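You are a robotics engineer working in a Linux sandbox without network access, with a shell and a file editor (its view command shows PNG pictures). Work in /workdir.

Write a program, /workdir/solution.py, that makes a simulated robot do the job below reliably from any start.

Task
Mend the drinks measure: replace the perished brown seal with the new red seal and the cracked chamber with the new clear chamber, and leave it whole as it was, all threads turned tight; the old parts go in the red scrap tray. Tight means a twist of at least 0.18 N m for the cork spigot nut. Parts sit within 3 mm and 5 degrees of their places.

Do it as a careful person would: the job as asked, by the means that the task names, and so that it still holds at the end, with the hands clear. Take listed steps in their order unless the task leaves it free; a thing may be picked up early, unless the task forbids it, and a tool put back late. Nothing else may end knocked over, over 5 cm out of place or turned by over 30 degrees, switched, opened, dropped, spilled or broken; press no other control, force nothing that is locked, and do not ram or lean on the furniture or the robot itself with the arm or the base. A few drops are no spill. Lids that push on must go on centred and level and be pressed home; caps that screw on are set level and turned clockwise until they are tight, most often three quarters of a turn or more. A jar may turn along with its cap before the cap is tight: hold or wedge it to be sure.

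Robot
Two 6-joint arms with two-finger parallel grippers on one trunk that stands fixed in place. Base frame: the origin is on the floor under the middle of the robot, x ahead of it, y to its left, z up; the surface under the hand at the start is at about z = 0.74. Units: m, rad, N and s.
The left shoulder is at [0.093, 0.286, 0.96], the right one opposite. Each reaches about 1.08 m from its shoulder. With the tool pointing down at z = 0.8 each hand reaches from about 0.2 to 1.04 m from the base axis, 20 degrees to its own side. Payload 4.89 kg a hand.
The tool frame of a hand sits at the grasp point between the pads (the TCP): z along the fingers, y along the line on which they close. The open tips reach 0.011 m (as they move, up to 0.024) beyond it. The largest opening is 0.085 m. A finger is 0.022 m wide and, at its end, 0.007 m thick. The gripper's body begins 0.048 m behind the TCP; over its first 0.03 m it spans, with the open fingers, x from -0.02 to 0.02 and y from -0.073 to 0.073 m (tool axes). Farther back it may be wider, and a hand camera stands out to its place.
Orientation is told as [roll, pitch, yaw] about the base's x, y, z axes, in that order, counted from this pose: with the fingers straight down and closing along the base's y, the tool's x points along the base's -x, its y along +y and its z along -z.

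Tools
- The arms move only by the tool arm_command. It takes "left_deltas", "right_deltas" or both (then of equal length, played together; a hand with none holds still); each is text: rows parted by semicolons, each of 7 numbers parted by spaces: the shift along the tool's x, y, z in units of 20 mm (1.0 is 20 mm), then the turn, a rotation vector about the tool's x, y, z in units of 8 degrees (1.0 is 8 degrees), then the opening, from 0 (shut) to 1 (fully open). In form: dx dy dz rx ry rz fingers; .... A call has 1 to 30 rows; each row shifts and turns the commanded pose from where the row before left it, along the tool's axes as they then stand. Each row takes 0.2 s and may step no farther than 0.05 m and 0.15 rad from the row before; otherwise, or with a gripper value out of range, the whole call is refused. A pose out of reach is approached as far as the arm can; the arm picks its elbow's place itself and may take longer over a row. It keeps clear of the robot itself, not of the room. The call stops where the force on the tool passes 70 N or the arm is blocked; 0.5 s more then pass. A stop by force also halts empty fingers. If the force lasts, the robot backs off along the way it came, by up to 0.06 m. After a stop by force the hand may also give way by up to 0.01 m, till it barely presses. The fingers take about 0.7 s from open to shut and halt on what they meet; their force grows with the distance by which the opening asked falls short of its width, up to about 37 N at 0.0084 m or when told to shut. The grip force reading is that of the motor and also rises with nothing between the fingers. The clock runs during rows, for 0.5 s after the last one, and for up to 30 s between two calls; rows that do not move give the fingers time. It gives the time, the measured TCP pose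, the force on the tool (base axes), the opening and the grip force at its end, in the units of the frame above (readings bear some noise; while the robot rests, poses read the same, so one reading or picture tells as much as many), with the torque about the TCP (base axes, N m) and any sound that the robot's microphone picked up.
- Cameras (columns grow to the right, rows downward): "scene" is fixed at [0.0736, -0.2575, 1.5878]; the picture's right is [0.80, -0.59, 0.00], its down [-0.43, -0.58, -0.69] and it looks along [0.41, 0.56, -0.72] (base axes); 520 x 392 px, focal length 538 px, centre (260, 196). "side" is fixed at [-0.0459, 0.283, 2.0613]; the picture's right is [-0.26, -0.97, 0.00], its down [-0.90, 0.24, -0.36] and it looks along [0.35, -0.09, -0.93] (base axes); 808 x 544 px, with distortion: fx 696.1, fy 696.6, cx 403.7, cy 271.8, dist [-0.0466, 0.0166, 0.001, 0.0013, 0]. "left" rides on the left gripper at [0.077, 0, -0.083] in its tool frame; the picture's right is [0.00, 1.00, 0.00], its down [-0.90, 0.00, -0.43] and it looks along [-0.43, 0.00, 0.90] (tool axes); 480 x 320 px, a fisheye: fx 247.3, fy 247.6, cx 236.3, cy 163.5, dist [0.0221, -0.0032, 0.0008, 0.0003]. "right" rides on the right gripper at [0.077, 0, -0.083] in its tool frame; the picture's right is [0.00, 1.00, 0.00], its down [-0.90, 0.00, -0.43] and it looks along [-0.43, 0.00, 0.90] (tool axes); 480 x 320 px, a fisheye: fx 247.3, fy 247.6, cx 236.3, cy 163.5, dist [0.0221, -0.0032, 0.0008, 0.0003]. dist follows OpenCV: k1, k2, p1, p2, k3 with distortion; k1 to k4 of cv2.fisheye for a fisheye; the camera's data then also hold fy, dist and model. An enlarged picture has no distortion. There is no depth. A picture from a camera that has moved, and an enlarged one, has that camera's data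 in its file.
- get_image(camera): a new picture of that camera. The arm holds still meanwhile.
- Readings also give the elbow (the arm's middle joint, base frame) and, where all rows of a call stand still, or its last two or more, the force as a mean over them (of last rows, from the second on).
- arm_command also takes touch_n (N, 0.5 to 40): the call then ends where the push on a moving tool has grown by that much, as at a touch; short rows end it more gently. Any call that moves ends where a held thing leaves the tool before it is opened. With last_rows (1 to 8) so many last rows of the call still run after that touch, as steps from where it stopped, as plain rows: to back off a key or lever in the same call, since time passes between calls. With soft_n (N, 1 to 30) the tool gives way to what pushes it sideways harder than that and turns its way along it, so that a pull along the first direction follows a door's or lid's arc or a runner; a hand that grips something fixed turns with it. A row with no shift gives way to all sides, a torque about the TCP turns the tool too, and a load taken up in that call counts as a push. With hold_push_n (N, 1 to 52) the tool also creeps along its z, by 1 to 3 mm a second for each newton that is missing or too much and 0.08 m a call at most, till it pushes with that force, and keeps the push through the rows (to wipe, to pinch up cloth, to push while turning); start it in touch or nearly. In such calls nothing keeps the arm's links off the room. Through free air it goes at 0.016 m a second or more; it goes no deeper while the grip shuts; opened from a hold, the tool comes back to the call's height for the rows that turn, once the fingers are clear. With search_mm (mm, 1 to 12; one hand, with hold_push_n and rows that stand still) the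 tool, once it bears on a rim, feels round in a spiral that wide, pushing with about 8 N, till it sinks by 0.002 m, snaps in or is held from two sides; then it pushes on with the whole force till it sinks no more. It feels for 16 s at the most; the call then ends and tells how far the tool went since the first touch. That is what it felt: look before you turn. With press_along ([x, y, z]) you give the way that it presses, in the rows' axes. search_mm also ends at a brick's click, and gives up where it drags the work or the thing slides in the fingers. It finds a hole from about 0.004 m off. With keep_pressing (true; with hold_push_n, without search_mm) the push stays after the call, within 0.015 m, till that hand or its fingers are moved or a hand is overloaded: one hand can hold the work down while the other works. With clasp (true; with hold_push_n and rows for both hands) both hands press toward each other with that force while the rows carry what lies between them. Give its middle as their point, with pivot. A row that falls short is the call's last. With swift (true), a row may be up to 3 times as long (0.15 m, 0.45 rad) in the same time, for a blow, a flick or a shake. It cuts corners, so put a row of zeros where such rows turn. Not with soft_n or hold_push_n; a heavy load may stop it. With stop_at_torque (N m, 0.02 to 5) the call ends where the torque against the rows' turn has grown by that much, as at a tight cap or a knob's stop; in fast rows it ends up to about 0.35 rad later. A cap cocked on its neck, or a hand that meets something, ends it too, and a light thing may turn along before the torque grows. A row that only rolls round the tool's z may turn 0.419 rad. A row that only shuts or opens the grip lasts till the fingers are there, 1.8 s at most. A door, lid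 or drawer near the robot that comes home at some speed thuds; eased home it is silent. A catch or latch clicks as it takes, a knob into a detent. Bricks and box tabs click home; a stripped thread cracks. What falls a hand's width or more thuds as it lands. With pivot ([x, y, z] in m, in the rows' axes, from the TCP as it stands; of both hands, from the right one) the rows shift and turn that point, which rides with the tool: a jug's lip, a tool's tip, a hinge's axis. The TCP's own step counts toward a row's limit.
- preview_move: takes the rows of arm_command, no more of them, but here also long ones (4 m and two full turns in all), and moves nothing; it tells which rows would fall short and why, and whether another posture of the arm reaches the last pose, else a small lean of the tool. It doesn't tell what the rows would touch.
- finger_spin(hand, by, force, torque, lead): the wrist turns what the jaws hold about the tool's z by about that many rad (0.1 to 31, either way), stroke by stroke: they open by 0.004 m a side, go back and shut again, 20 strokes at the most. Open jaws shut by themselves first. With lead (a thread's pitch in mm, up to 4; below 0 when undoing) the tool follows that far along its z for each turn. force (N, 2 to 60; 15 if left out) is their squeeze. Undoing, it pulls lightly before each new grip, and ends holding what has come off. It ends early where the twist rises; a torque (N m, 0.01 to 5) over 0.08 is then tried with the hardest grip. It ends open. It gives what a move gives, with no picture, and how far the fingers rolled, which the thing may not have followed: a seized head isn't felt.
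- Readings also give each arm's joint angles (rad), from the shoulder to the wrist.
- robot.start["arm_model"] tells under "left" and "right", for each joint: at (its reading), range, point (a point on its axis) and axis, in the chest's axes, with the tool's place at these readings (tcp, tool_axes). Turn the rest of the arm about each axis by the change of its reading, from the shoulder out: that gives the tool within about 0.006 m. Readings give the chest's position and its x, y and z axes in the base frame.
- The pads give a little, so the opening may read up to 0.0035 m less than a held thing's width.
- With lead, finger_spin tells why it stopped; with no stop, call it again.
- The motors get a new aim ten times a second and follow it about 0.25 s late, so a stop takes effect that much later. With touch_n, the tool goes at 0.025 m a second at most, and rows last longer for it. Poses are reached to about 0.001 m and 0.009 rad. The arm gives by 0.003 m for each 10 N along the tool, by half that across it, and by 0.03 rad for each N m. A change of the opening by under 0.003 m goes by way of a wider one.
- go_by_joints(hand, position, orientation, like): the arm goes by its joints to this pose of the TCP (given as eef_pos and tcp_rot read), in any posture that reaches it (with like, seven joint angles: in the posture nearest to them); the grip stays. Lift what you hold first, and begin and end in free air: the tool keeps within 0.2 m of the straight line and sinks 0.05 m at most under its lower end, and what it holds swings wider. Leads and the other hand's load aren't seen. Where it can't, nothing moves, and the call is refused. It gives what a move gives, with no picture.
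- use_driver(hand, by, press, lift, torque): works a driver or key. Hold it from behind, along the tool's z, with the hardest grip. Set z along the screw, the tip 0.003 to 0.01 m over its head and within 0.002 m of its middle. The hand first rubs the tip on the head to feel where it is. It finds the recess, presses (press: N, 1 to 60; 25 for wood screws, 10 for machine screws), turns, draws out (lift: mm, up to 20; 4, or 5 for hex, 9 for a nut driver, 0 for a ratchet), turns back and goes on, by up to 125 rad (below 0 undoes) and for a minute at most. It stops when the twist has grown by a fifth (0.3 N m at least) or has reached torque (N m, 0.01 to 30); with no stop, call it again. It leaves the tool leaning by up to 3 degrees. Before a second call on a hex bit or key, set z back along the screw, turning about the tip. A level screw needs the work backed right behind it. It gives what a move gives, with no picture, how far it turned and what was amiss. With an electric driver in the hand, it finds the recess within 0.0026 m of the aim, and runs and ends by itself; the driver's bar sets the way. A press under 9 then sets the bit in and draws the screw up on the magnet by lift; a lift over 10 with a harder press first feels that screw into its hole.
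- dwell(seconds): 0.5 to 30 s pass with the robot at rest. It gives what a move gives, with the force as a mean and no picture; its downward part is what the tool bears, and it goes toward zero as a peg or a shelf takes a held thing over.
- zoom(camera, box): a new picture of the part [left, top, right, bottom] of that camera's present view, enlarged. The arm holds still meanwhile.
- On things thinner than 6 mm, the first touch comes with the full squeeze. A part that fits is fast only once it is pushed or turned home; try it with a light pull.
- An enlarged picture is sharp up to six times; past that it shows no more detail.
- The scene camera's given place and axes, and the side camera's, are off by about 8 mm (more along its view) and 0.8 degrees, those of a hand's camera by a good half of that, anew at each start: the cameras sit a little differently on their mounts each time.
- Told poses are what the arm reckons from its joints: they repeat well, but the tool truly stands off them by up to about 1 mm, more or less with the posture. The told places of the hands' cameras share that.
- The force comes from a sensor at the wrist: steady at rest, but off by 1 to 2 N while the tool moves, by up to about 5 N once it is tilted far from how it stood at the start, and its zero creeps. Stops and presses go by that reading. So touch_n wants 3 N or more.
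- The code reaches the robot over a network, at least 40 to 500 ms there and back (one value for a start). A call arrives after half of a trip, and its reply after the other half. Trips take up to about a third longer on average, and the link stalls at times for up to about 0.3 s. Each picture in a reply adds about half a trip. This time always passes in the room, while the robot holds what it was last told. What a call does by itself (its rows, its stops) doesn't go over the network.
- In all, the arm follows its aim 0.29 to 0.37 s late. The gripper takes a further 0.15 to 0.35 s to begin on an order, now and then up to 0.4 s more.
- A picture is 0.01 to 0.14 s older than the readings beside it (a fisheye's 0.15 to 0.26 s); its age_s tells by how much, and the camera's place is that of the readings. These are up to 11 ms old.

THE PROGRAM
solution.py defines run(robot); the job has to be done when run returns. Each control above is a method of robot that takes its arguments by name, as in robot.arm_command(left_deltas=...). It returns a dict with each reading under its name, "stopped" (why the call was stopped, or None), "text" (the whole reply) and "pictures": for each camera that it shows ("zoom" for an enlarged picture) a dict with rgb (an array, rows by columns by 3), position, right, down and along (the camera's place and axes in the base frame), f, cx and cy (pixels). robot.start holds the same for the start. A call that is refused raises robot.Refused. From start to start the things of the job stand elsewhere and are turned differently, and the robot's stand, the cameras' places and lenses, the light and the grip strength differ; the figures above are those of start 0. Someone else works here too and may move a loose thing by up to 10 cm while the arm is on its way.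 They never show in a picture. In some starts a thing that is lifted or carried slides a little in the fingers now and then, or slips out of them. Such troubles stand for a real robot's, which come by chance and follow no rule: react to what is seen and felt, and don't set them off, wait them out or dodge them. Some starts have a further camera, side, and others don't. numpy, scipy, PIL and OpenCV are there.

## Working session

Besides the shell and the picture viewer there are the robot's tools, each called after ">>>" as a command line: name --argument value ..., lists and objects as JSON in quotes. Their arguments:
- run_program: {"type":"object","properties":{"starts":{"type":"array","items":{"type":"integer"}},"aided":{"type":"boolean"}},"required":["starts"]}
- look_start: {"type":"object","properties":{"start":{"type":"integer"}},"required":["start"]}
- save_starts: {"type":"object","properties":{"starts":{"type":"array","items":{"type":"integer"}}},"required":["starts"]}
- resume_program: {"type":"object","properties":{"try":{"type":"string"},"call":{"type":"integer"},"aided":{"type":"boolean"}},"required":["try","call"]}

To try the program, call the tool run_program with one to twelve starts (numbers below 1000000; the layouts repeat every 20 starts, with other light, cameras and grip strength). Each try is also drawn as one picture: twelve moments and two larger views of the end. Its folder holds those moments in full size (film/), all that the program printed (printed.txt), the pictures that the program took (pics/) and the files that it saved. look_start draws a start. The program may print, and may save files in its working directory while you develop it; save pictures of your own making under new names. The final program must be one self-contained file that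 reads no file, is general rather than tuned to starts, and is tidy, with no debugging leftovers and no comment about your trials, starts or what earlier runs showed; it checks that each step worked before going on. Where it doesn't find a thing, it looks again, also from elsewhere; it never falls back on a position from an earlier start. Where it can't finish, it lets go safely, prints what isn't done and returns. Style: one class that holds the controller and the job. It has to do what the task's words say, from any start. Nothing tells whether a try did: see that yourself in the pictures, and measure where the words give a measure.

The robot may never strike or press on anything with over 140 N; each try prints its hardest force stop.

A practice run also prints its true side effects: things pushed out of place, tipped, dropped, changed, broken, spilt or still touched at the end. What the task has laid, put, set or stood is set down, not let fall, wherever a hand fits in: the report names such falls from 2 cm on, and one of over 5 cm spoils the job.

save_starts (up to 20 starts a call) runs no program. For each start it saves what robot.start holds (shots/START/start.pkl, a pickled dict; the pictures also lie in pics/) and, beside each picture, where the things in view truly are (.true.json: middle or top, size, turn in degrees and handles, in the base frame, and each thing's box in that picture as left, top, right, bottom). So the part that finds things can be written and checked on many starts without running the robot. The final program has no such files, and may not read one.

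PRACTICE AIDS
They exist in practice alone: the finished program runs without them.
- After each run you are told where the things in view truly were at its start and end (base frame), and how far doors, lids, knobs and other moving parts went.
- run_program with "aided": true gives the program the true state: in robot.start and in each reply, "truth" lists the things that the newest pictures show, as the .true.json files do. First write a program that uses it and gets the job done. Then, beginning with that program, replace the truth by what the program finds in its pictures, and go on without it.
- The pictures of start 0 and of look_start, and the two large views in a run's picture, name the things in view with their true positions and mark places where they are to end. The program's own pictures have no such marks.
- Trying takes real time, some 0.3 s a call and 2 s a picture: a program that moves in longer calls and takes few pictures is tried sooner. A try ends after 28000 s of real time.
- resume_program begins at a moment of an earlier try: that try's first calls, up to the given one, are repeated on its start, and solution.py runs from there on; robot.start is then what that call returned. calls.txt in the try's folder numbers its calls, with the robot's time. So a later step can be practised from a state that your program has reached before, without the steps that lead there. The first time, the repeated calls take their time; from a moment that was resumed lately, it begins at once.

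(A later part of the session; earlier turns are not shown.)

View /workdir/dev/t.jpg

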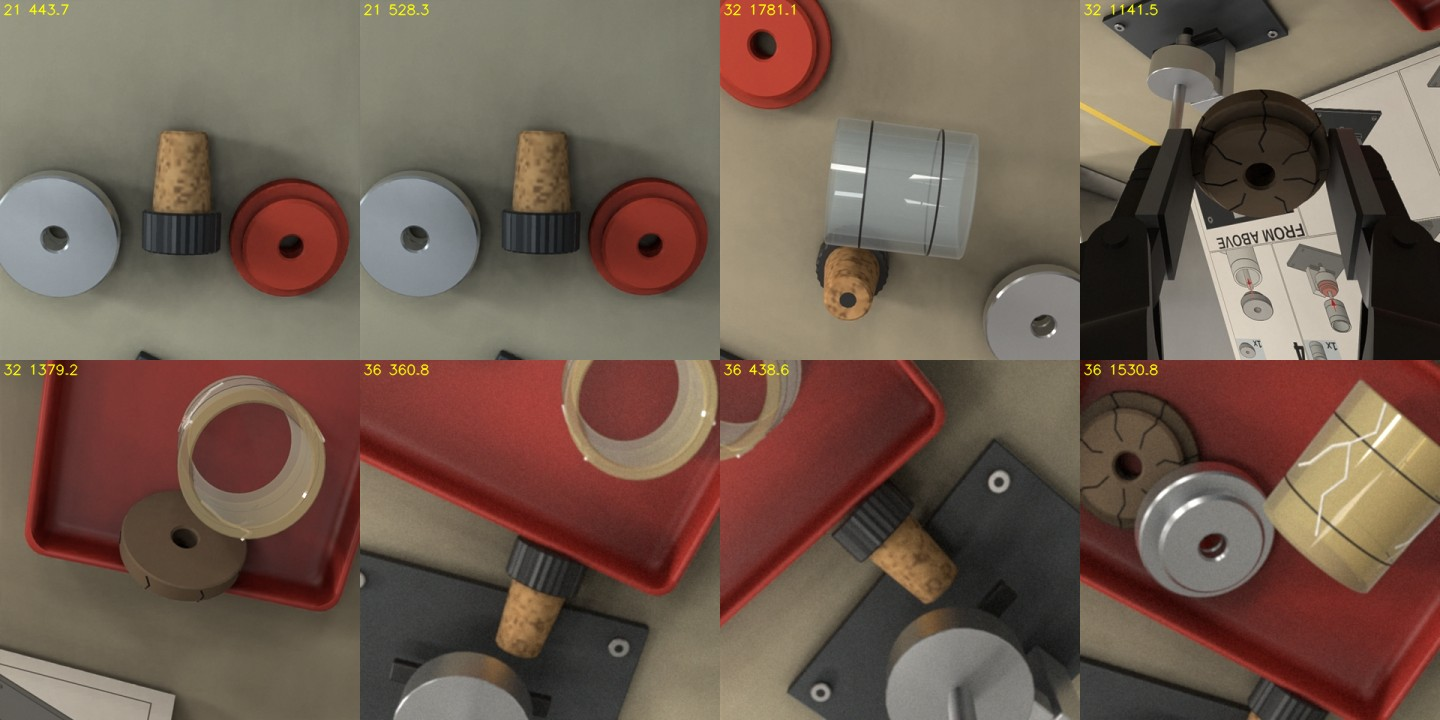

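```bash
cd /workdir && wc -l main.py && sed -n 1,420p main.py
```

```text
1058 main.py
"""Mends the drinks measure with the left hand.

Its parts are solids of revolution. They are found by fitting their outlines to
the edges in enlarged pictures of the hand camera, which is first calibrated on
the measure itself. Each move of a part is checked by touch and by sight, and is
done again from wherever the part turns out to be.

Lengths are in metres, those of the shapes in millimetres. A hand pose is the
array (x, y, z, roll, pitch, yaw).
"""
import itertools
from collections import namedtuple

import cv2
import numpy as np
from scipy.optimize import least_squares
from scipy.spatial.transform import Rotation

# profile: corners (radius, height) from the foot up; rings: circles that show as edges;
# rests: tilts in degrees at which it may lie; hold: height at which the pads take it.
Shape = namedtuple('Shape', 'profile rings rests hold clear')
# seat: height of its foot over the table in the whole measure; tint: colour against the table's;
# sure: outline score from which it counts as found.
Part = namedtuple('Part', 'name shape seat tint sure')
Pose = namedtuple('Pose', 'middle axis')
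Tray = namedtuple('Tray', 'middle yaw')

SEAL = Shape(((22, 0), (22, 7.4), (17.7, 8), (17.7, 12.7), (16.4, 14)),
             ((22, 0.6), (22, 7.4), (17.7, 12.7), (16.4, 14), (4.4, 13.1), (4.4, 0.9)),
             (0, 20, 160, 180), 4, False)
TUBE = Shape(((22, 0), (22, 48)),
             ((22, 0.3), (18, 0.5), (22.2, 12), (22.2, 36), (22, 47.7), (18, 47.5)),
             (0, 90), 27, True)
LID = Shape(((16.4, 0), (17.7, 1.3), (17.7, 6), (23, 6.4), (23, 14), (22.3, 15)),
            ((16.4, 0), (17.7, 1.3), (4.5, 1), (23, 6.4), (23, 13.9), (22.3, 15), (4.5, 13.8), (5.3, 15)),
            (0, 20, 160, 180), 14.5, False)
SPIGOT = Shape(((14, 0), (14, 13.5), (10.6, 14.1), (8.5, 40.1), (7.5, 41)),
               ((14, 0.8), (13.7, 13.5), (10.6, 14.2), (8.5, 40.1), (2.9, 41.1)),
               (0, 100, 180), 7, False)
CROWN = Shape(((23, 0), (23, 8), (14, 9), (14, 22.5), (10.6, 23.1), (8.5, 49.1), (7.5, 50)),
              ((23, 7.9), (22.3, 9), (14, 9.8), (13.7, 22.5), (10.6, 23.2), (8.5, 49.1), (2.9, 50.1)),
              (0,), 0, False)

HEAD = Part('head of the measure', CROWN, 0.122, (0.21, -0.24), 0.45)
NUT = Part('cork spigot nut', SPIGOT, 0.131, (0.21, -0.24), 0.42)
TOP = Part('chrome top', LID, 0.116, (-0.06, 0.16), 0.48)
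OLD_CHAMBER = Part('cracked chamber', TUBE, 0.074, (0.05, -0.15), 0.35)
OLD_SEAL = Part('perished seal', SEAL, 0.066, (0.11, -0.06), 0.35)
NEW_SEAL = Part('new seal', SEAL, 0.066, (0.9, -0.08), 0.42)
NEW_CHAMBER = Part('new chamber', TUBE, 0.074, (-0.09, 0.13), 0.36)
SCRAP = (OLD_CHAMBER, OLD_SEAL)

TABLE_GUESS = 0.74
ROD_TIP = 0.1386
THREAD_START = 0.137
LEAD = 0.00125
TIGHT, VERY_TIGHT = 0.23, 0.34        # N m, both over the twist that is asked for
TRAY_SIZE = np.array([0.15, 0.115])
TRAY_FLOOR, TRAY_RIM = 0.004, 0.024
HOVER, SURVEY = 0.205, 0.34           # heights of the hand over the table
FAINT = 0.3                           # outline score that will do where a part is expected
FULL_GAP, FINGER_REACH = 0.085, 0.0232
WRIST_RANGE = 2.8
STIFFNESS = np.array([6700, 6700, 3300])  # N/m

UP = np.array([0.0, 0.0, 1.0])
RISE = np.eye(6)[2]
STILL = (np.zeros(3), np.zeros(3))
SHIFTS = np.eye(6)[:3]
BINS = 10
CELL = 0.0025
GRID = np.stack(np.meshgrid(np.arange(0.1, 0.9, CELL), np.arange(-0.4, 0.8, CELL), indexing='ij'), -1)


# ---------------------------------------------------------------- geometry

def norm(vectors):
    return np.linalg.norm(vectors, axis=-1)


def unit(vectors):
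    return vectors / (norm(vectors)[..., None] + 1e-12)


def wrap(angle, period=2 * np.pi):
    return (angle + period / 2) % period - period / 2


def heading(yaw):
    return np.array([np.cos(yaw), np.sin(yaw), 0.0])


def hand_pose(position, yaw=0.0, pitch=0.0):
    return np.array([*position, 0.0, pitch, yaw])


def tool_axes(hand):
    return Rotation.from_euler('xyz', hand[..., 3:]).as_matrix() @ np.diag([-1.0, 1.0, -1.0])


def axes_about(axis):
    side = unit(np.cross(axis, np.eye(3)[np.abs(axis).argmin()]))
    return np.array([side, np.cross(axis, side), axis])


def height(shape):
    return shape.profile[-1][1] / 1000


def width(shape):
    return max(radius for radius, _ in shape.profile) / 500


def finger_reach(shape):
    """How far the fingers end beyond the TCP when they grip a shape."""
    return FINGER_REACH + (0.036 - width(shape)) * 0.11


def depth(shape, axis):
    """How far the lowest point of a shape lies under its middle."""
    radius, level = np.array(shape.profile).T / 1000
    return np.max(radius * norm(axis[:2]) - (level - height(shape) / 2) * axis[2])


def resting(shape, spot, floor, axis=UP):
    return Pose(np.array([*spot[:2], floor + depth(shape, axis)]), axis)


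def axes_at(tilts):
    """Directions all round, at these tilts in degrees."""
    return [np.cos(tilt) * UP + np.sin(tilt) * heading(yaw) for tilt in np.radians(tilts)
            for yaw in np.linspace(0, 2 * np.pi, 1 + int(26 * np.sin(tilt)), endpoint=False)]


def tray_distance(tray, points):
    """How far points lie outside the tray's outline; below zero inside it."""
    axes = np.array([heading(tray.yaw), heading(tray.yaw + np.pi / 2)])[:, :2]
    return (np.abs((points[..., :2] - tray.middle) @ axes.T) - TRAY_SIZE / 2).max(-1)


def hand_points(gap):
    """Points that fill the fingers, the gripper, its camera and the wrist, in tool axes."""
    inner = gap / 2
    boxes = [(-0.011, 0.011, inner, inner + 0.007, 0.015, FINGER_REACH - 0.001),
             (-0.011, 0.011, inner, inner + 0.0135, -0.02, 0.015),
             (-0.018, 0.018, inner, inner + 0.031, -0.048, -0.022),
             (-0.02, 0.02, 0, 0.07, -0.078, -0.048),
             (-0.037, 0.037, 0, 0.037, -0.15, -0.078),
             (-0.056, 0.095, 0, 0.014, -0.11, -0.078),
             (-0.05, 0.05, 0, 0.05, -0.28, -0.15)]
    points = []
    for box in boxes:
        spacing = 0.008 if box[4] > -0.12 else 0.018
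        sides = [np.linspace(a, b, 2 + int((b - a) / spacing)) for a, b in np.reshape(box, (3, 2))]
        points += itertools.product(*sides)
    return np.vstack([points, np.multiply(points, [1, -1, 1])])


def disc(radius):
    return cv2.getStructuringElement(cv2.MORPH_ELLIPSE, (2 * radius + 1, 2 * radius + 1))


def on_grid(layer, points):
    cells = np.rint((points[..., :2] - GRID[0, 0]) / CELL).astype(int)
    return layer[cells[..., 0].clip(0, layer.shape[0] - 1), cells[..., 1].clip(0, layer.shape[1] - 1)]


# ---------------------------------------------------------------- pictures

def make_view(picture, hand, mount):
    """A picture with its camera's place, from the hand pose and the mount (place, turn in tool axes)."""
    axes = tool_axes(hand)
    return dict(picture, hand=hand, eye=hand[:3] + axes @ mount[:3],
                axes=(axes @ Rotation.from_rotvec(mount[3:]).as_matrix()).T, fields={})


def project(view, points):
    local = (points - view['eye']) @ view['axes'].T
    flat = local[..., :2] / np.maximum(local[..., 2:], 1e-3)
    if view.get('model') == 'fisheye':
        angle = np.arctan(norm(flat))[..., None]
        flat = unit(flat) * angle * np.polyval([*view['dist'][::-1], 1], angle ** 2)
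    return flat * view['f'] + [view['cx'], view['cy']]


def sample(image, view, points):
    """The image's values at rows of points; zero outside it."""
    return cv2.remap(image, project(view, points).astype(np.float32), None, cv2.INTER_LINEAR)


def log_colours(view, blur):
    return np.log(cv2.GaussianBlur(view['rgb'].astype(np.float32), (0, 0), blur) + 6)


def hues(view):
    """Red against green, blue against green, and brightness."""
    if 'hues' not in view['fields']:
        red, green, blue = cv2.split(log_colours(view, 1.5))
        view['fields']['hues'] = np.dstack([red - green, blue - green, green])
    return view['fields']['hues']


def edge_field(view, blur):
    """Strength and direction of the edges, as vectors at twice their angle."""
    fields, blur = view['fields'], round(max(blur, 0.8), 1)
    if 'sharp' not in fields:
        colours = log_colours(view, 1.0)
        grey = colours.mean(2, keepdims=True)
        image = grey + 4 * cv2.GaussianBlur(colours - grey, (0, 0), 1.0)
        dx, dy = cv2.Sobel(image, -1, 1, 0), cv2.Sobel(image, -1, 0, 1)
        edges = np.dstack([(dy * dy - dx * dx).sum(2), (-2 * dx * dy).sum(2)])
        strength = norm(edges) + 3 * np.median(norm(edges)) + 1e-5
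        fields['sharp'] = edges / np.sqrt(strength * cv2.dilate(strength, np.ones((7, 7))))[..., None]
    if blur not in fields:
        fields[blur] = cv2.GaussianBlur(fields['sharp'], (0, 0), blur) * np.float32(np.hypot(1, blur / 1.5))
    return fields[blur]


def spread_field(view, reach):
    """For each of some directions, how strongly an edge runs that way within reach; one map under another."""
    fields, reach = view['fields'], max(round(reach), 1)
    if ('spread', reach) not in fields:
        maps = [cv2.dilate(edge_field(view, 0) @ np.float32(heading(angle)[:2]), disc(reach))
                for angle in np.linspace(0, 2 * np.pi, BINS, endpoint=False)]
        maps = np.array([cv2.GaussianBlur(layer, (0, 0), reach / 2) for layer in maps])
        fields['spread', reach] = np.vstack(maps - maps.mean(0) / 2)
    return fields['spread', reach]


def outline(shape, pose, eye):
    """Points and tangents of the edges that the eye sees, counted from the shape's middle."""
    axes, half = axes_about(pose.axis), UP * height(shape) * 500
    eye = axes @ (eye - pose.middle) * 1000 + half
    points, tangents = [], []
    for radius, level in shape.rings:
        angles = np.linspace(0, 2 * np.pi, int(8 + 2.5 * radius), endpoint=False)
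        points.append(np.c_[radius * np.cos(angles), radius * np.sin(angles), np.full_like(angles, level)])
        tangents.append(np.c_[-np.sin(angles), np.cos(angles), np.zeros_like(angles)])
    for (r0, z0), (r1, z1) in zip(shape.profile, shape.profile[1:]):
        slope = (r1 - r0) / (z1 - z0)
        graze = (r0 + slope * (eye[2] - z0)) / (norm(eye[:2]) + 1e-9)
        if z1 - z0 > 4 and abs(graze) < 1:
            for side in (-1, 1):
                out = heading(np.arctan2(eye[1], eye[0]) + side * np.arccos(graze))
                levels = np.arange(1.5, z1 - z0 - 1, 3)[:, None]
                points.append((r0 + slope * levels) * out + (z0 + levels) * UP)
                tangents.append(np.tile(slope * out + UP, (len(levels), 1)))
    points, tangents = np.vstack(points), np.vstack(tangents)
    if not shape.clear:
        rays = points[:, None] + unit(eye - points)[:, None] * np.geomspace(1.3, 70, 24)[:, None]
        radii, levels = np.transpose(shape.profile)
        hidden = (norm(rays[..., :2]) < np.interp(rays[..., 2], levels, radii, 0, 0) - 0.25).any(1)
        points, tangents = points[~hidden], tangents[~hidden]
    return (points - half) @ axes / 1000, tangents @ axes / 1000


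def imaged(view, shape, pose):
    """An outline's points, twice its direction in the picture at each, and the pixels to a metre there."""
    points, tangents = outline(shape, pose, view['eye'])
    du, dv = (project(view, pose.middle + points + tangents) - project(view, pose.middle + points)).T
    return points, 2 * np.arctan2(dv, du), view['f'] / norm(pose.middle - view['eye'])


def match(views, shape, pose, moves, blur):
    """How well the outline lies on edges after each small move (shift, turn) of the pose."""
    total = 0
    for view in views:
        points, angles, scale = imaged(view, shape, pose)
        moved = pose.middle + points + moves[:, None, :3] + np.cross(moves[:, None, 3:], points)
        edges = sample(edge_field(view, blur * scale), view, moved)
        total += (edges[..., 0] @ np.cos(angles) + edges[..., 1] @ np.sin(angles)) / len(points)
    return total / len(views)


def sweep(views, shape, pose, reach, step, directions=np.eye(3)[:2]):
    """The best (rough score, pose) on a lattice of shifts round a pose."""
    ticks = np.arange(-reach, reach + step / 2, step)
    middles = pose.middle + np.array(list(itertools.product(ticks, repeat=len(directions)))) @ directions
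    scores = 0
    for view in views:
        points, angles, scale = imaged(view, shape, pose)
        pixels, rows = project(view, middles[:, None] + points), len(view['rgb'])
        maps = np.rint(angles * BINS / (2 * np.pi)) % BINS
        pixels[..., 1] = np.where(np.abs(pixels[..., 1] - rows / 2) < rows / 2 - 1, pixels[..., 1] + maps * rows, -9)
        field = spread_field(view, 0.6 * step * scale)
        scores += cv2.remap(field, pixels.astype(np.float32), None, cv2.INTER_NEAREST).mean(1)
    return scores.max(), Pose(middles[scores.argmax()], pose.axis)


def refine(views, shape, pose, turns=(), shifts=SHIFTS):
    """Climbs to the best (score, pose) nearby; the pose may turn about the given axes."""
    directions = np.vstack([shifts, *[np.r_[0, 0, 0, 35 * axis] for axis in turns]])
    moves = np.array(list(itertools.product((0, -1, 1), repeat=len(directions)))) @ directions
    for step in (0.0015, 0.0007, 0.0003, 0.0001):
        for _ in range(8):
            scores = match(views, shape, pose, moves * step, max(0.7 * step, 0.0003))
            best = moves[scores.argmax()] * step
            if not best.any():
                break
            pose = Pose(pose.middle + best[:3], unit(pose.axis + np.cross(best[3:], pose.axis)))
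    return scores.max(), pose


def ranked(fits):
    return sorted(fits, key=lambda fit: -fit[0])


class MeasureMender:
    """Controls the left arm and does the job.

    RuntimeError stands for a mishap after which a step is tried again,
    LookupError for a thing that is nowhere to be seen.
    """

    def __init__(self, robot):
        self.robot = robot
        self.reading = robot.dwell(seconds=0.5)
        self.aim = self.hand()
        self.gap = FULL_GAP
        self.lens = robot.get_image(camera='left')['pictures']['left']
        axes = tool_axes(self.aim)
        turn = Rotation.from_matrix(axes.T @ np.transpose([self.lens[key] for key in ('right', 'down', 'along')]))
        self.mount = np.r_[(self.lens['position'] - self.aim[:3]) @ axes, turn.as_rotvec()]
        self.base = np.array(robot.start['arm_model']['left']['point'][0][:2])
        self.table = TABLE_GUESS
        self.table_hue = None
        self.clutter = None               # grid cells that are not bare table
        self.rod = None                   # x and y of the measure's axis
        self.tray = None
        self.places = {}                  # where each part was last seen or put
        self.held = None
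        self.hold = None                  # pose of the held part in tool axes
        self.failed = []                  # hand poses at which the present step has failed

    # ------------------------------------------------------------ arm

    def hand(self):
        """The measured hand pose, its yaw counted on as far as the wrist is wound."""
        hand = np.r_[self.reading['left_eef_pos'], self.reading['left_tcp_rot']]
        wound = self.wrist() - self.reading['left_joint angles'][0]
        hand[5] = wound + wrap(hand[5] - wound)
        return hand

    def force(self):
        return np.array(self.reading['left_wrist_force'])

    def torque(self):
        return self.reading['left_torque'][2]

    def rows_text(self, rows):
        return '; '.join(' '.join(f'{value:.5f}' for value in
                                  (*shift / 0.02, *turn / np.radians(8), self.gap / FULL_GAP))
                         for shift, turn in rows)

    @staticmethod
    def rows_along(way):
        axes = tool_axes(way)
        return [((end - start)[:3] @ here, Rotation.from_matrix(here.T @ there).as_rotvec())
                for start, end, here, there in zip(way, way[1:], axes, axes[1:])]

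    def send(self, rows, **options):
        """Plays rows and tells why they were stopped, if they were."""
        self.reading = self.robot.arm_command(left_deltas=self.rows_text(rows), **options)
        stop = self.reading['stopped']
        if stop:
            self.aim = self.hand() - np.r_[self.force() / STIFFNESS, 0, 0, 0]
        if self.held and not self.gap:
            if 'left the tool' in (stop or '') or self.reading['left_finger_gap'] < width(self.held.shape) / 4:
                self.places[self.held] = resting(self.held.shape, self.aim, self.table)
                self.held = None
                raise RuntimeError('it slipped out of the fingers')
        return stop

    def move(self, goal, step=0.04, trim=0.3, touch=None):
        """Goes straight to a hand pose and tells whether a touch ended the move.

        The share trim of the error that is left is made good in the next move.
        """
        change = goal - self.aim
        count = 1 + int(max(norm(change[:3]) / step, norm(change[3:]) / 0.14))
        way = np.linspace(self.aim, goal, count + 1)
        for first in range(0, count, 28):
            leg = way[first:first + 29]
            self.aim = leg[-1]
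            rest = [STILL] * 2 * (first + 28 >= count)
            stop = self.send(self.rows_along(leg) + rest, **({'touch_n': touch} if touch else {}))
            if stop and 'as was asked' in stop:
                return True
            if stop:
                raise RuntimeError(f'the arm was stopped ({stop})')
        error = self.hand() - goal
        if norm(error[:3]) > 0.008 or norm(error[3:]) > 0.06:
            self.aim = self.hand()
            raise RuntimeError('the arm fell short')
        self.aim = goal + trim * error
        return False

    def twist(self, angle, lead=0.0, **options):
        """Rolls the tool clockwise, following a thread; tells whether it was stopped."""
        count, advance = 1 + int(abs(angle) / 0.41), lead * angle / (2 * np.pi)
        self.aim = self.aim - [0, 0, advance, 0, 0, angle]
        return bool(self.send([(UP * advance / count, UP * angle / count)] * count, **options))

    def wrist(self):
        return self.reading['left_joint angles'][6]

    def fingers(self, gap):
        self.gap = gap
        self.send([STILL])

    def reachable(self, goal):
        above = hand_pose([*goal[:2], self.aim[2]], goal[5], goal[4])
        way = np.vstack([np.linspace(self.aim, above, 16), np.linspace(above, goal, 6)[1:]])
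        reply = self.robot.preview_move(left_deltas=self.rows_text(self.rows_along(way)))
        return 'fall short' not in reply['text']

    def crowding(self, hand):
        """The step outward that the wrist lacks, at a hand pose, to be clear of the arm's base."""
        outward = (hand[:3] - 0.25 * tool_axes(hand)[:, 2])[:2] - self.base
        least = np.interp(hand[2] - self.table, [0.025, HOVER], [0.28, 0.21])
```

```bash
cd /workdir && sed -n 420,800p main.py
```

```text
        least = np.interp(hand[2] - self.table, [0.025, HOVER], [0.28, 0.21])
        return unit(outward) * max(least - norm(outward), 0)

    def strain(self, hand):
        """A cost for turning and leaning the hand, above all across the plane of the arm."""
        dx, dy = hand[:2] - self.base
        across = np.sin(hand[4]) * np.sin(hand[5] - np.arctan2(dy, dx) - 0.3)
        return 0.3 * abs(hand[5]) + 3 * abs(hand[4]) + 12 * across ** 2 + 2000 * norm(self.crowding(hand))

    def clear_height(self):
        """The height at which the fingers and their load pass over the measure."""
        if not self.held:
            return self.table + HOVER
        return self.table + ROD_TIP + 0.015 + norm(self.hold.middle) + height(self.held.shape) / 2

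    def lift(self, level=0.0):
        """Rises clear of the measure, feeling its way while a part may still be on the rod."""
        goal = self.aim + RISE * (max(level, self.clear_height()) - self.aim[2])
        if goal[2] > self.aim[2] + 0.002:
            wary = self.held and norm(self.aim[:2] - self.rod) < 0.03
            if self.move(goal, step=0.005, trim=0, touch=15) if wary else self.move(goal):
                self.release()
                raise RuntimeError('it caught on something while rising')

    def travel(self, goal):
        """Goes up, then across to over the goal, and down as far as the way is clear."""
        level = max(goal[2], self.clear_height())
        self.lift(level)
        for z in sorted({max(level, self.aim[2] - 0.003), level}, reverse=True):
            self.move(goal + RISE * (z - goal[2]))

    def lower(self, goal):
        """Feels its way down to a hand pose, and tells whether it got there without a touch."""
        return not any(self.move(goal + RISE * offset, step=0.005, trim=trim, touch=5)
                       for offset, trim in ((0.008, 0.6), (0.004, 0.5), (0.0, 0.3)))

    # ------------------------------------------------------------ seeing

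    def look(self, point, half):
        """An enlarged view of what lies within half of a point."""
        lens, frame = make_view(self.lens, self.hand(), self.mount), np.array(self.lens['rgb'].shape[1::-1])
        size = lens['f'] * half / norm(point - lens['eye'])
        pixel = np.clip(project(lens, point), 10, frame - 10)
        box = np.clip([pixel - size, pixel + size], 0, frame).astype(int).ravel().tolist()
        return make_view(self.robot.zoom(camera='left', box=box)['pictures']['zoom'], self.hand(), self.mount)

    def overview(self, spot, yaw=0.0):
        """A view from high up of the table round a spot, clear of the fingers."""
        spot = np.clip(spot[:2], [0.3, -0.15], [0.62, 0.42])
        self.travel(hand_pose([*spot, self.table + SURVEY], yaw))
        return self.look(np.array([*spot, self.table]), 0.185)

    def survey(self, yaw=0.0):
        rows = np.array([0.4, 0.24, 0.08, -0.08])
        return [self.overview([x, y], yaw) for x, ys in ((0.38, rows), (0.55, rows[::-1])) for y in ys]

    def tints(self, view, level):
        """Colours against the table's on the grid at some height, and which cells are in view."""
        image = np.dstack([hues(view) - self.table_hue, np.ones(view['rgb'].shape[:2])]).astype(np.float32)
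        values = sample(image, view, np.dstack([GRID, np.full(GRID.shape[:2], self.table + level)]))
        return values[..., :3], values[..., 3] > 0.99

    def map_clutter(self, views):
        """Marks the cells that no view shows as bare table or as the yellow tape on it."""
        bare = np.zeros(GRID.shape[:2], bool)
        for view in views:
            tint, seen = self.tints(view, 0)
            red, blue, light = np.moveaxis(tint, -1, 0)
            plain = (np.abs(red) < 0.035) & (np.abs(blue) < 0.05)
            tape = (blue < 0) & (red > -0.02) & (red < -0.3 * blue) & (light > -0.3)
            bare |= seen & (plain | tape) & (light > -0.6)
        self.clutter = cv2.medianBlur((~bare).astype(np.uint8), 5) > 0

    def candidates(self, part, views, axes):
        """The likeliest poses of a part in wide views, the best first."""
        shape, fits = part.shape, []
        floor = self.table + (part.seat if part is HEAD else 0)
        spots = GRID[10::20, 10::20].reshape(-1, 2)
        if part is not HEAD:
            spots = spots[on_grid(self.relief(), spots) < 0.12]
        for view in views:
            pixels = project(view, np.c_[spots, np.full(len(spots), floor)])
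            for spot in spots[((pixels > 0) & (pixels < view['rgb'].shape[1::-1])).all(1)]:
                fits += [(*sweep([view], shape, resting(shape, spot, floor, axis), 0.024, 0.003), view)
                         for axis in axes]
            if part is not HEAD:
                for axis in (UP, -UP):
                    over_rod = resting(shape, self.rod, self.table + 0.105, axis)
                    fits.append((*sweep([view], shape, over_rod, 0.042, 0.003, [UP]), view))
        distinct = []
        for _, pose, view in ranked(fits)[:400]:
            if len(distinct) < 8 and all(norm(pose.middle - other.middle) > 0.02 for _, other in distinct):
                if self.plausible(part, view, pose):
                    distinct.append(refine([view], shape, pose, shifts=SHIFTS[:2]))
        return [pose for _, pose in ranked(distinct)]

    def plausible(self, part, view, pose):
        """Whether there is room for the part in this pose, and the colour there is the part's."""
        bottom = pose.middle[2] - depth(part.shape, pose.axis) - self.table
        if part is not HEAD:
            if bottom < (NEW_SEAL.seat if norm(pose.middle[:2] - self.rod) < 0.025 else 0) - 0.004:
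                return False
            for other, place in self.places.items():
                if other != part and norm((pose.middle - place.middle)[:2]) < 0.02:
                    if bottom < place.middle[2] + depth(other.shape, -place.axis) - self.table - 0.01:
                        return False
        if part.shape.clear and abs(pose.axis[2]) > 0.7:
            return True
        corners = project(view, pose.middle + outline(part.shape, pose, view['eye'])[0]).astype(np.int32)
        inside = cv2.fillConvexPoly(np.zeros(view['rgb'].shape[:2], np.uint8), cv2.convexHull(corners), 1) > 0
        tints = hues(view)[inside] - self.table_hue
        alike = norm(tints[:, :2] - part.tint) < 0.06 + 0.25 * norm(part.tint)
        if part.shape.clear:
            return np.sum(alike & (tints[:, 2] > -0.55)) > 0.45 * inside.sum()
        return alike.sum() > 0.12 * inside.sum()

    def view_from_over(self, pose, swing=0.0):
        """A close view of a place, with the camera on the side that the measure does not hide."""
        to_rod = self.rod - pose.middle[:2]
        facing = np.clip(np.arctan2(to_rod[1], to_rod[0]), -1.3, 1.3) * (0.02 < norm(to_rod) < 0.11)
        level = self.table + max(HOVER, on_grid(self.relief(), pose.middle) + 0.08)
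        hand = hand_pose([*pose.middle[:2], level], facing + swing)
        hand[:2] += self.crowding(hand)
        self.travel(hand)
        return self.look(pose.middle, 0.06)

    def confirm(self, part, pose, view):
        """The pose made exact if the view shows the part just about there, or None."""
        shape = part.shape
        score, seen = refine([view], shape, sweep([view], shape, pose, 0.003, 0.001)[1], shifts=SHIFTS[:2])
        at_any_height, _ = refine([view], shape, seen)
        near = norm(seen.middle - pose.middle) < 0.0045
        return seen if near and score > max(FAINT, at_any_height - 0.1) and self.plausible(part, view, seen) else None

    def inspect(self, part, guess):
        """Looks closely from two sides; gives the part's pose, or None if it is not there."""
        shape, views = part.shape, [self.view_from_over(guess, swing) for swing in (-0.5, 0.5)]
        floor = guess.middle[2] - depth(shape, guess.axis)
        rough = ranked(sweep(views, shape, resting(shape, guess.middle, floor, axis), 0.021, 0.003)
                       for axis in axes_at(range(0, 91 if shape.clear else 181, 15)))
        level_ones = [pose for _, pose in rough if abs(pose.axis[2]) > 0.999]
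        fits = [(*refine(views, shape, pose), 0.2) for pose in level_ones]
        fits += [(*refine(views, shape, pose, axes_about(pose.axis)[:2]), 0.23)
                 for pose in level_ones + [pose for _, pose in rough[:8]]]
        # Of poses that fit, the one that accounts for the most edges wins; a level one is likelier.
        fits = [((score - doubt) * len(outline(shape, pose, views[0]['eye'])[0]), pose)
                for score, pose, doubt in fits if score > part.sure and self.plausible(part, views[0], pose)]
        for _, pose in ranked(fits):
            return Pose(pose.middle, -pose.axis) if shape.clear and pose.axis[2] < 0 else pose
        return None

    def guesses(self, part):
        """Places to look for a part: where it was, then near there, then all over the table."""
        axes = axes_at(part.shape.rests)
        if part in self.places:
            yield self.places[part]
            yield from self.candidates(part, [self.overview(self.places[part].middle)], axes)[:4]
        for yaw in (0.0, 1.2):
            yield from self.candidates(part, self.survey(yaw), axes)[:4]

    def find(self, part):
        """Gives the part's pose; one look will do if it is where it was and nothing has gone wrong."""
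        pose = None
        if part in self.places and not self.failed:
            pose = self.confirm(part, self.places[part], self.view_from_over(self.places[part]))
        pose = pose or next(filter(None, (self.inspect(part, guess) for guess in self.guesses(part))), None)
        if pose is None:
            raise LookupError(f'the {part.name} is nowhere to be seen')
        self.places[part] = pose
        return pose

    def fit_tray(self, views):
        """The tray that covers most red and least bare table in the views, or None."""
        evidence, count = np.zeros((2, *GRID.shape[:2]), np.float32)
        for view in views:
            tint, seen = self.tints(view, TRAY_RIM)
            evidence += seen * (1.0 * (tint[..., 0] > 0.4) - (norm(tint[..., :2]) < 0.05))
            count += seen
        evidence /= np.maximum(count, 1)
        patch, fits = GRID[:81, :81], []
        for yaw in np.radians(np.arange(-90, 90, 2)):
            kernel = (tray_distance(Tray(patch[40, 40], yaw), patch) < 0).astype(np.float32)
            cover = cv2.filter2D(evidence, -1, kernel / kernel.sum(), borderType=cv2.BORDER_CONSTANT)
            fits.append((cover.max(), Tray(GRID[np.unravel_index(cover.argmax(), cover.shape)], yaw)))
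        score, tray = ranked(fits)[0]
        return tray if score > 0.65 else None

    def find_tray(self):
        """Looks at the tray from over it; what lies in it goes along if it has been moved."""
        old = tray = self.tray
        for attempt in range(3):
            if tray is None:
                tray = self.fit_tray(self.survey(0.6 * attempt))
                continue
            self.travel(hand_pose([*tray.middle + [0.05, 0], self.table + 0.27]))
            tray = self.fit_tray([self.look(np.array([*tray.middle, self.table]), 0.2)])
            if tray:
                break
        if tray is None:
            raise LookupError('the scrap tray is nowhere to be seen')
        for part, pose in self.places.items():
            if old and tray_distance(old, pose.middle) < 0 < tray_distance(tray, pose.middle) + 0.02:
                self.places[part] = Pose(pose.middle + [*tray.middle - old.middle, 0], pose.axis)
        self.tray = tray

    def fit_head(self, spot, hand, reach):
        """Sees the measure's head from a hand pose: (view, middle), or None if it is not there."""
        guess = resting(CROWN, spot, self.table + HEAD.seat)
        self.travel(hand)
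        view = self.look(guess.middle, 0.04 + reach)
        score, pose = refine([view], CROWN, sweep([view], CROWN, guess, reach, 0.002)[1])
        return (view, pose.middle) if score > HEAD.sure and self.plausible(HEAD, view, pose) else None

    def find_measure(self):
        """Surveys the table until the measure is found, and gives the views of the survey."""
        for yaw in (0.0, 1.2):
            views = self.survey(yaw)
            self.table_hue = np.median([hues(view)[::8, ::8].reshape(-1, 3)[:2500] for view in views], (0, 1))
            for guess in self.candidates(HEAD, views, [UP])[:3]:
                seen = self.fit_head(guess.middle, hand_pose([*guess.middle[:2], self.table + SURVEY]), 0.02)
                if seen:
                    self.rod = seen[1][:2]
                    return views
        raise LookupError('the measure is nowhere to be seen')

    def calibrate(self):
        """Finds the error of the camera's mount, and the rod, from views round the measure's head."""
        stands = ((-0.06, 0.08, 0.32, 0), (-0.06, -0.08, 0.32, 0), (0, 0, 0.3, -2), (0, 0, 0.21, -2),
                  (0, 0, 0.21, -0.7), (0, 0, 0.21, 0.7), (0, 0, 0.21, 2), (0, 0, 0.3, 2))
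        sightings = [self.fit_head(self.rod, hand_pose([*self.rod + [x, y], self.table + z], yaw), 0.022)
                     for x, y, z, yaw in stands]
        sightings = [(view, view['axes'] @ (middle - view['eye'])) for view, middle in filter(None, sightings)]
        if len(sightings) < 5:
            raise LookupError('the measure could not be seen from enough sides')
        level = self.table + HEAD.seat + height(CROWN) / 2

        def misfit(unknown):
            mount, middle, scale = unknown[:6], [*unknown[6:8], level], unknown[8]
            errors = [(mount - self.mount) / 0.008, [scale / 0.005]]
            for view, seen in sightings:
                view = make_view(view, view['hand'], mount)
                error = view['axes'] @ (middle - view['eye']) - seen * (1 + scale)
                errors.append((error - 0.7 * unit(seen) * (error @ unit(seen))) / 0.0003)
            return np.concatenate(errors)

        solution = least_squares(misfit, np.r_[self.mount, self.rod, 0], x_scale=0.001, loss='soft_l1').x
        self.mount, self.rod = solution[:6], solution[6:8]

    def feel_height(self):
        """Touches the chrome top beside the nut, which settles all heights, the camera's too."""
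        expected = hand_pose([*self.rod, self.table + NUT.seat + FINGER_REACH])
        self.travel(expected)
        self.fingers(0.036)
        if not self.move(expected - RISE * 0.02, step=0.002, touch=3):
            raise LookupError('the top of the measure could not be felt')
        error = self.hand()[2] - expected[2]
        self.table += error
        self.mount[2] -= error
        self.lift()

    def check_hold(self):
        """Sees how the held part sits in the fingers by now; it may have slid or swivelled."""
        hand = self.hand()
        shape, axes = self.held.shape, tool_axes(hand)
        guess = Pose(hand[:3] + axes @ self.hold.middle, axes @ self.hold.axis)
        views = [self.look(guess.middle, 0.048)]
        fits = [refine(views, shape, guess)]
        for turn in np.radians(np.arange(-90, 91, 10)):
            turned = Pose(guess.middle, Rotation.from_rotvec(turn * axes[:, 1]).apply(guess.axis))
            _, pose = sweep(views, shape, turned, 0.014, 0.002, axes.T[::2])
            score, pose = refine(views, shape, pose, [axes[:, 1]] if turn else [])
            fits.append((score - (0.06 + 0.1 * abs(turn) if turn else 0.02), pose))
        score, pose = ranked(fits)[0]
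        if score > FAINT:
            self.hold = Pose((pose.middle - hand[:3]) @ axes, pose.axis @ axes)

    # ------------------------------------------------------------ planning

    def relief(self):
        """Heights over the table of the measure's stand and of the clutter, taken to rise inward."""
        inward = cv2.distanceTransform(self.clutter.astype(np.uint8), cv2.DIST_L2, 3) * CELL
        from_rod = norm(GRID - self.rod)
        heights = np.select([from_rod < 0.052, from_rod < 0.075], [NEW_SEAL.seat, 0.007],
                            np.minimum(0.01 + 1.7 * inward, 0.27))
        return heights * self.clutter

    def obstacles(self, but):
        """Heights over the table of all things but one part."""
        heights, from_tray = self.relief(), tray_distance(self.tray, GRID)
        heights = np.maximum(heights, np.select([from_tray < -0.006, from_tray < 0], [TRAY_FLOOR, TRAY_RIM]))
        heights[norm(GRID - self.rod) < 0.005] = ROD_TIP
        for part, pose in self.places.items():
            if part != but:
                radius = width(part.shape) / 2 + norm(pose.axis[:2]) * height(part.shape) / 3
                summit = pose.middle[2] + depth(part.shape, -pose.axis) - self.table
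                heights = np.maximum(heights, summit * (norm(GRID - pose.middle[:2]) < radius))
        return heights.astype(np.float32)

    def choose(self, part, options):
        """Of (cost, hand pose) options, the best one that the arm reaches and that keeps the hand clear."""
        heights, points = self.obstacles(part), hand_points(width(part.shape) + 0.012)
        margins = [(weight, cv2.dilate(heights, disc(cells))) for weight, cells in ((8, 0), (1, 2), (0.15, 4))]

        def total(option):
            cost, hand = option
            body = hand[:3] + points @ tool_axes(hand).T
            cost += sum(20 * (abs(wrap(hand[5] - other[5], np.pi)) < 0.3 and norm((hand - other)[:3]) < 0.01)
                        for other in self.failed)
            cost += sum(weight * np.sqrt(np.sum(body[:, 2] - self.table < on_grid(layer, body)))
                        for weight, layer in margins)
            return cost + self.strain(hand)

        for _, hand in sorted(options, key=total)[:60]:
            if self.reachable(hand):
                return hand
        raise RuntimeError('there is no way for the hand')

    @staticmethod
    def grasp(part, pose, yaw, pitch):
        """The hand pose that has the pads on the part and their ends just over its support."""
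        shape, reach, axes = part.shape, finger_reach(part.shape), tool_axes(hand_pose(UP, yaw, pitch))
        taken = pose.middle + pose.axis * (shape.hold / 1000 - height(shape) / 2)
        position = taken - axes[:, 2] * (reach - 0.008)
        lowest = position[2] - reach * np.cos(pitch) - 0.011 * abs(np.sin(pitch))
        short = pose.middle[2] - depth(shape, pose.axis) + 0.0025 - lowest
        return hand_pose(position + UP * max(short, 0), yaw, pitch)

    def plan_grasp(self, part, pose):
        """A grasp across the part's axis, if possible one from which the wrist can stand it upright."""
        bearing = np.arctan2(pose.axis[1], pose.axis[0])
        yaws = [*np.linspace(-2.2, 2.2, 23), bearing, wrap(bearing + np.pi)]
        options = []
        for yaw, pitch in itertools.product(yaws, np.radians(np.arange(-50, 66, 5))):
            askew = abs(pose.axis @ heading(yaw + np.pi / 2))
            if askew < 0.35 and abs(yaw) < 2.4:
                tilt = np.arctan2(pose.axis @ heading(yaw), pose.axis[2])
                needed = wrap(pitch - tilt, np.pi if part.shape.clear else 2 * np.pi)
                lacking = 0 if part in SCRAP else abs(needed - np.clip(needed, -0.55, 0.95))
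                options.append((20 * askew + 12 * lacking, self.grasp(part, pose, yaw, pitch)))
        return self.choose(part, options)

    def lean(self):
        """The held part's tilt when the hand points straight down."""
        axis = self.hold.axis
        return wrap(np.arctan2(-axis[0], -axis[2]), np.pi if self.held.shape.clear else 2 * np.pi)

    def placing(self, spot, floor, yaw, pitch):
        """The hand pose at which the held part touches the floor at a spot."""
        axes = tool_axes(hand_pose(UP, yaw, pitch))
        pose = resting(self.held.shape, spot, floor, axes @ self.hold.axis)
        return hand_pose(pose.middle - axes @ self.hold.middle, yaw, pitch)

    def free_spots(self, part, level, near, room):
        """Spots at a level over the table, with a cost for lacking room and for lying far from near."""
        free = np.isclose(self.obstacles(part), level).astype(np.uint8)
        around = cv2.distanceTransform(free, cv2.DIST_L2, 3) * CELL
        costs = 10 * norm(GRID - near) + np.interp(around, [0, 0.025, room], [100, 100 * (room - 0.025), 0])
        spots = []
        while len(spots) < 8:
            cell = np.unravel_index(costs.argmin(), costs.shape)
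            spots.append((costs[cell], GRID[cell]))
            costs[norm(GRID - GRID[cell]) < 0.6 * room] = np.inf
        return spots

    def plan_placing(self, spots, floor):
        """The spot, yaw and pitch for setting the held part down; upright if it is to be kept."""
        lean, options = self.lean(), {}
        pitches = {0.2, 0.4, *(np.clip(-lean, -most, most) for most in np.arange(0, 1.2, 0.08))}
        for (cost, spot), yaw, pitch in itertools.product(spots, np.linspace(-2, 2, 17), pitches):
            cost += (2 if self.held in SCRAP else 15) * abs(lean + pitch)
            options[tuple(self.placing(spot, floor, yaw, pitch))] = cost, spot
        hand = self.choose(self.held, [(cost, np.array(hand)) for hand, (cost, _) in options.items()])
        return options[tuple(hand)][1], hand[5], hand[4]

    # ------------------------------------------------------------ handling

    def on_rod(self, pose):
        return norm(pose.middle[:2] - self.rod) < 0.003 and pose.axis[2] > np.cos(0.07)

    def pick(self, part):
        shape, pose = part.shape, self.find(part)
```

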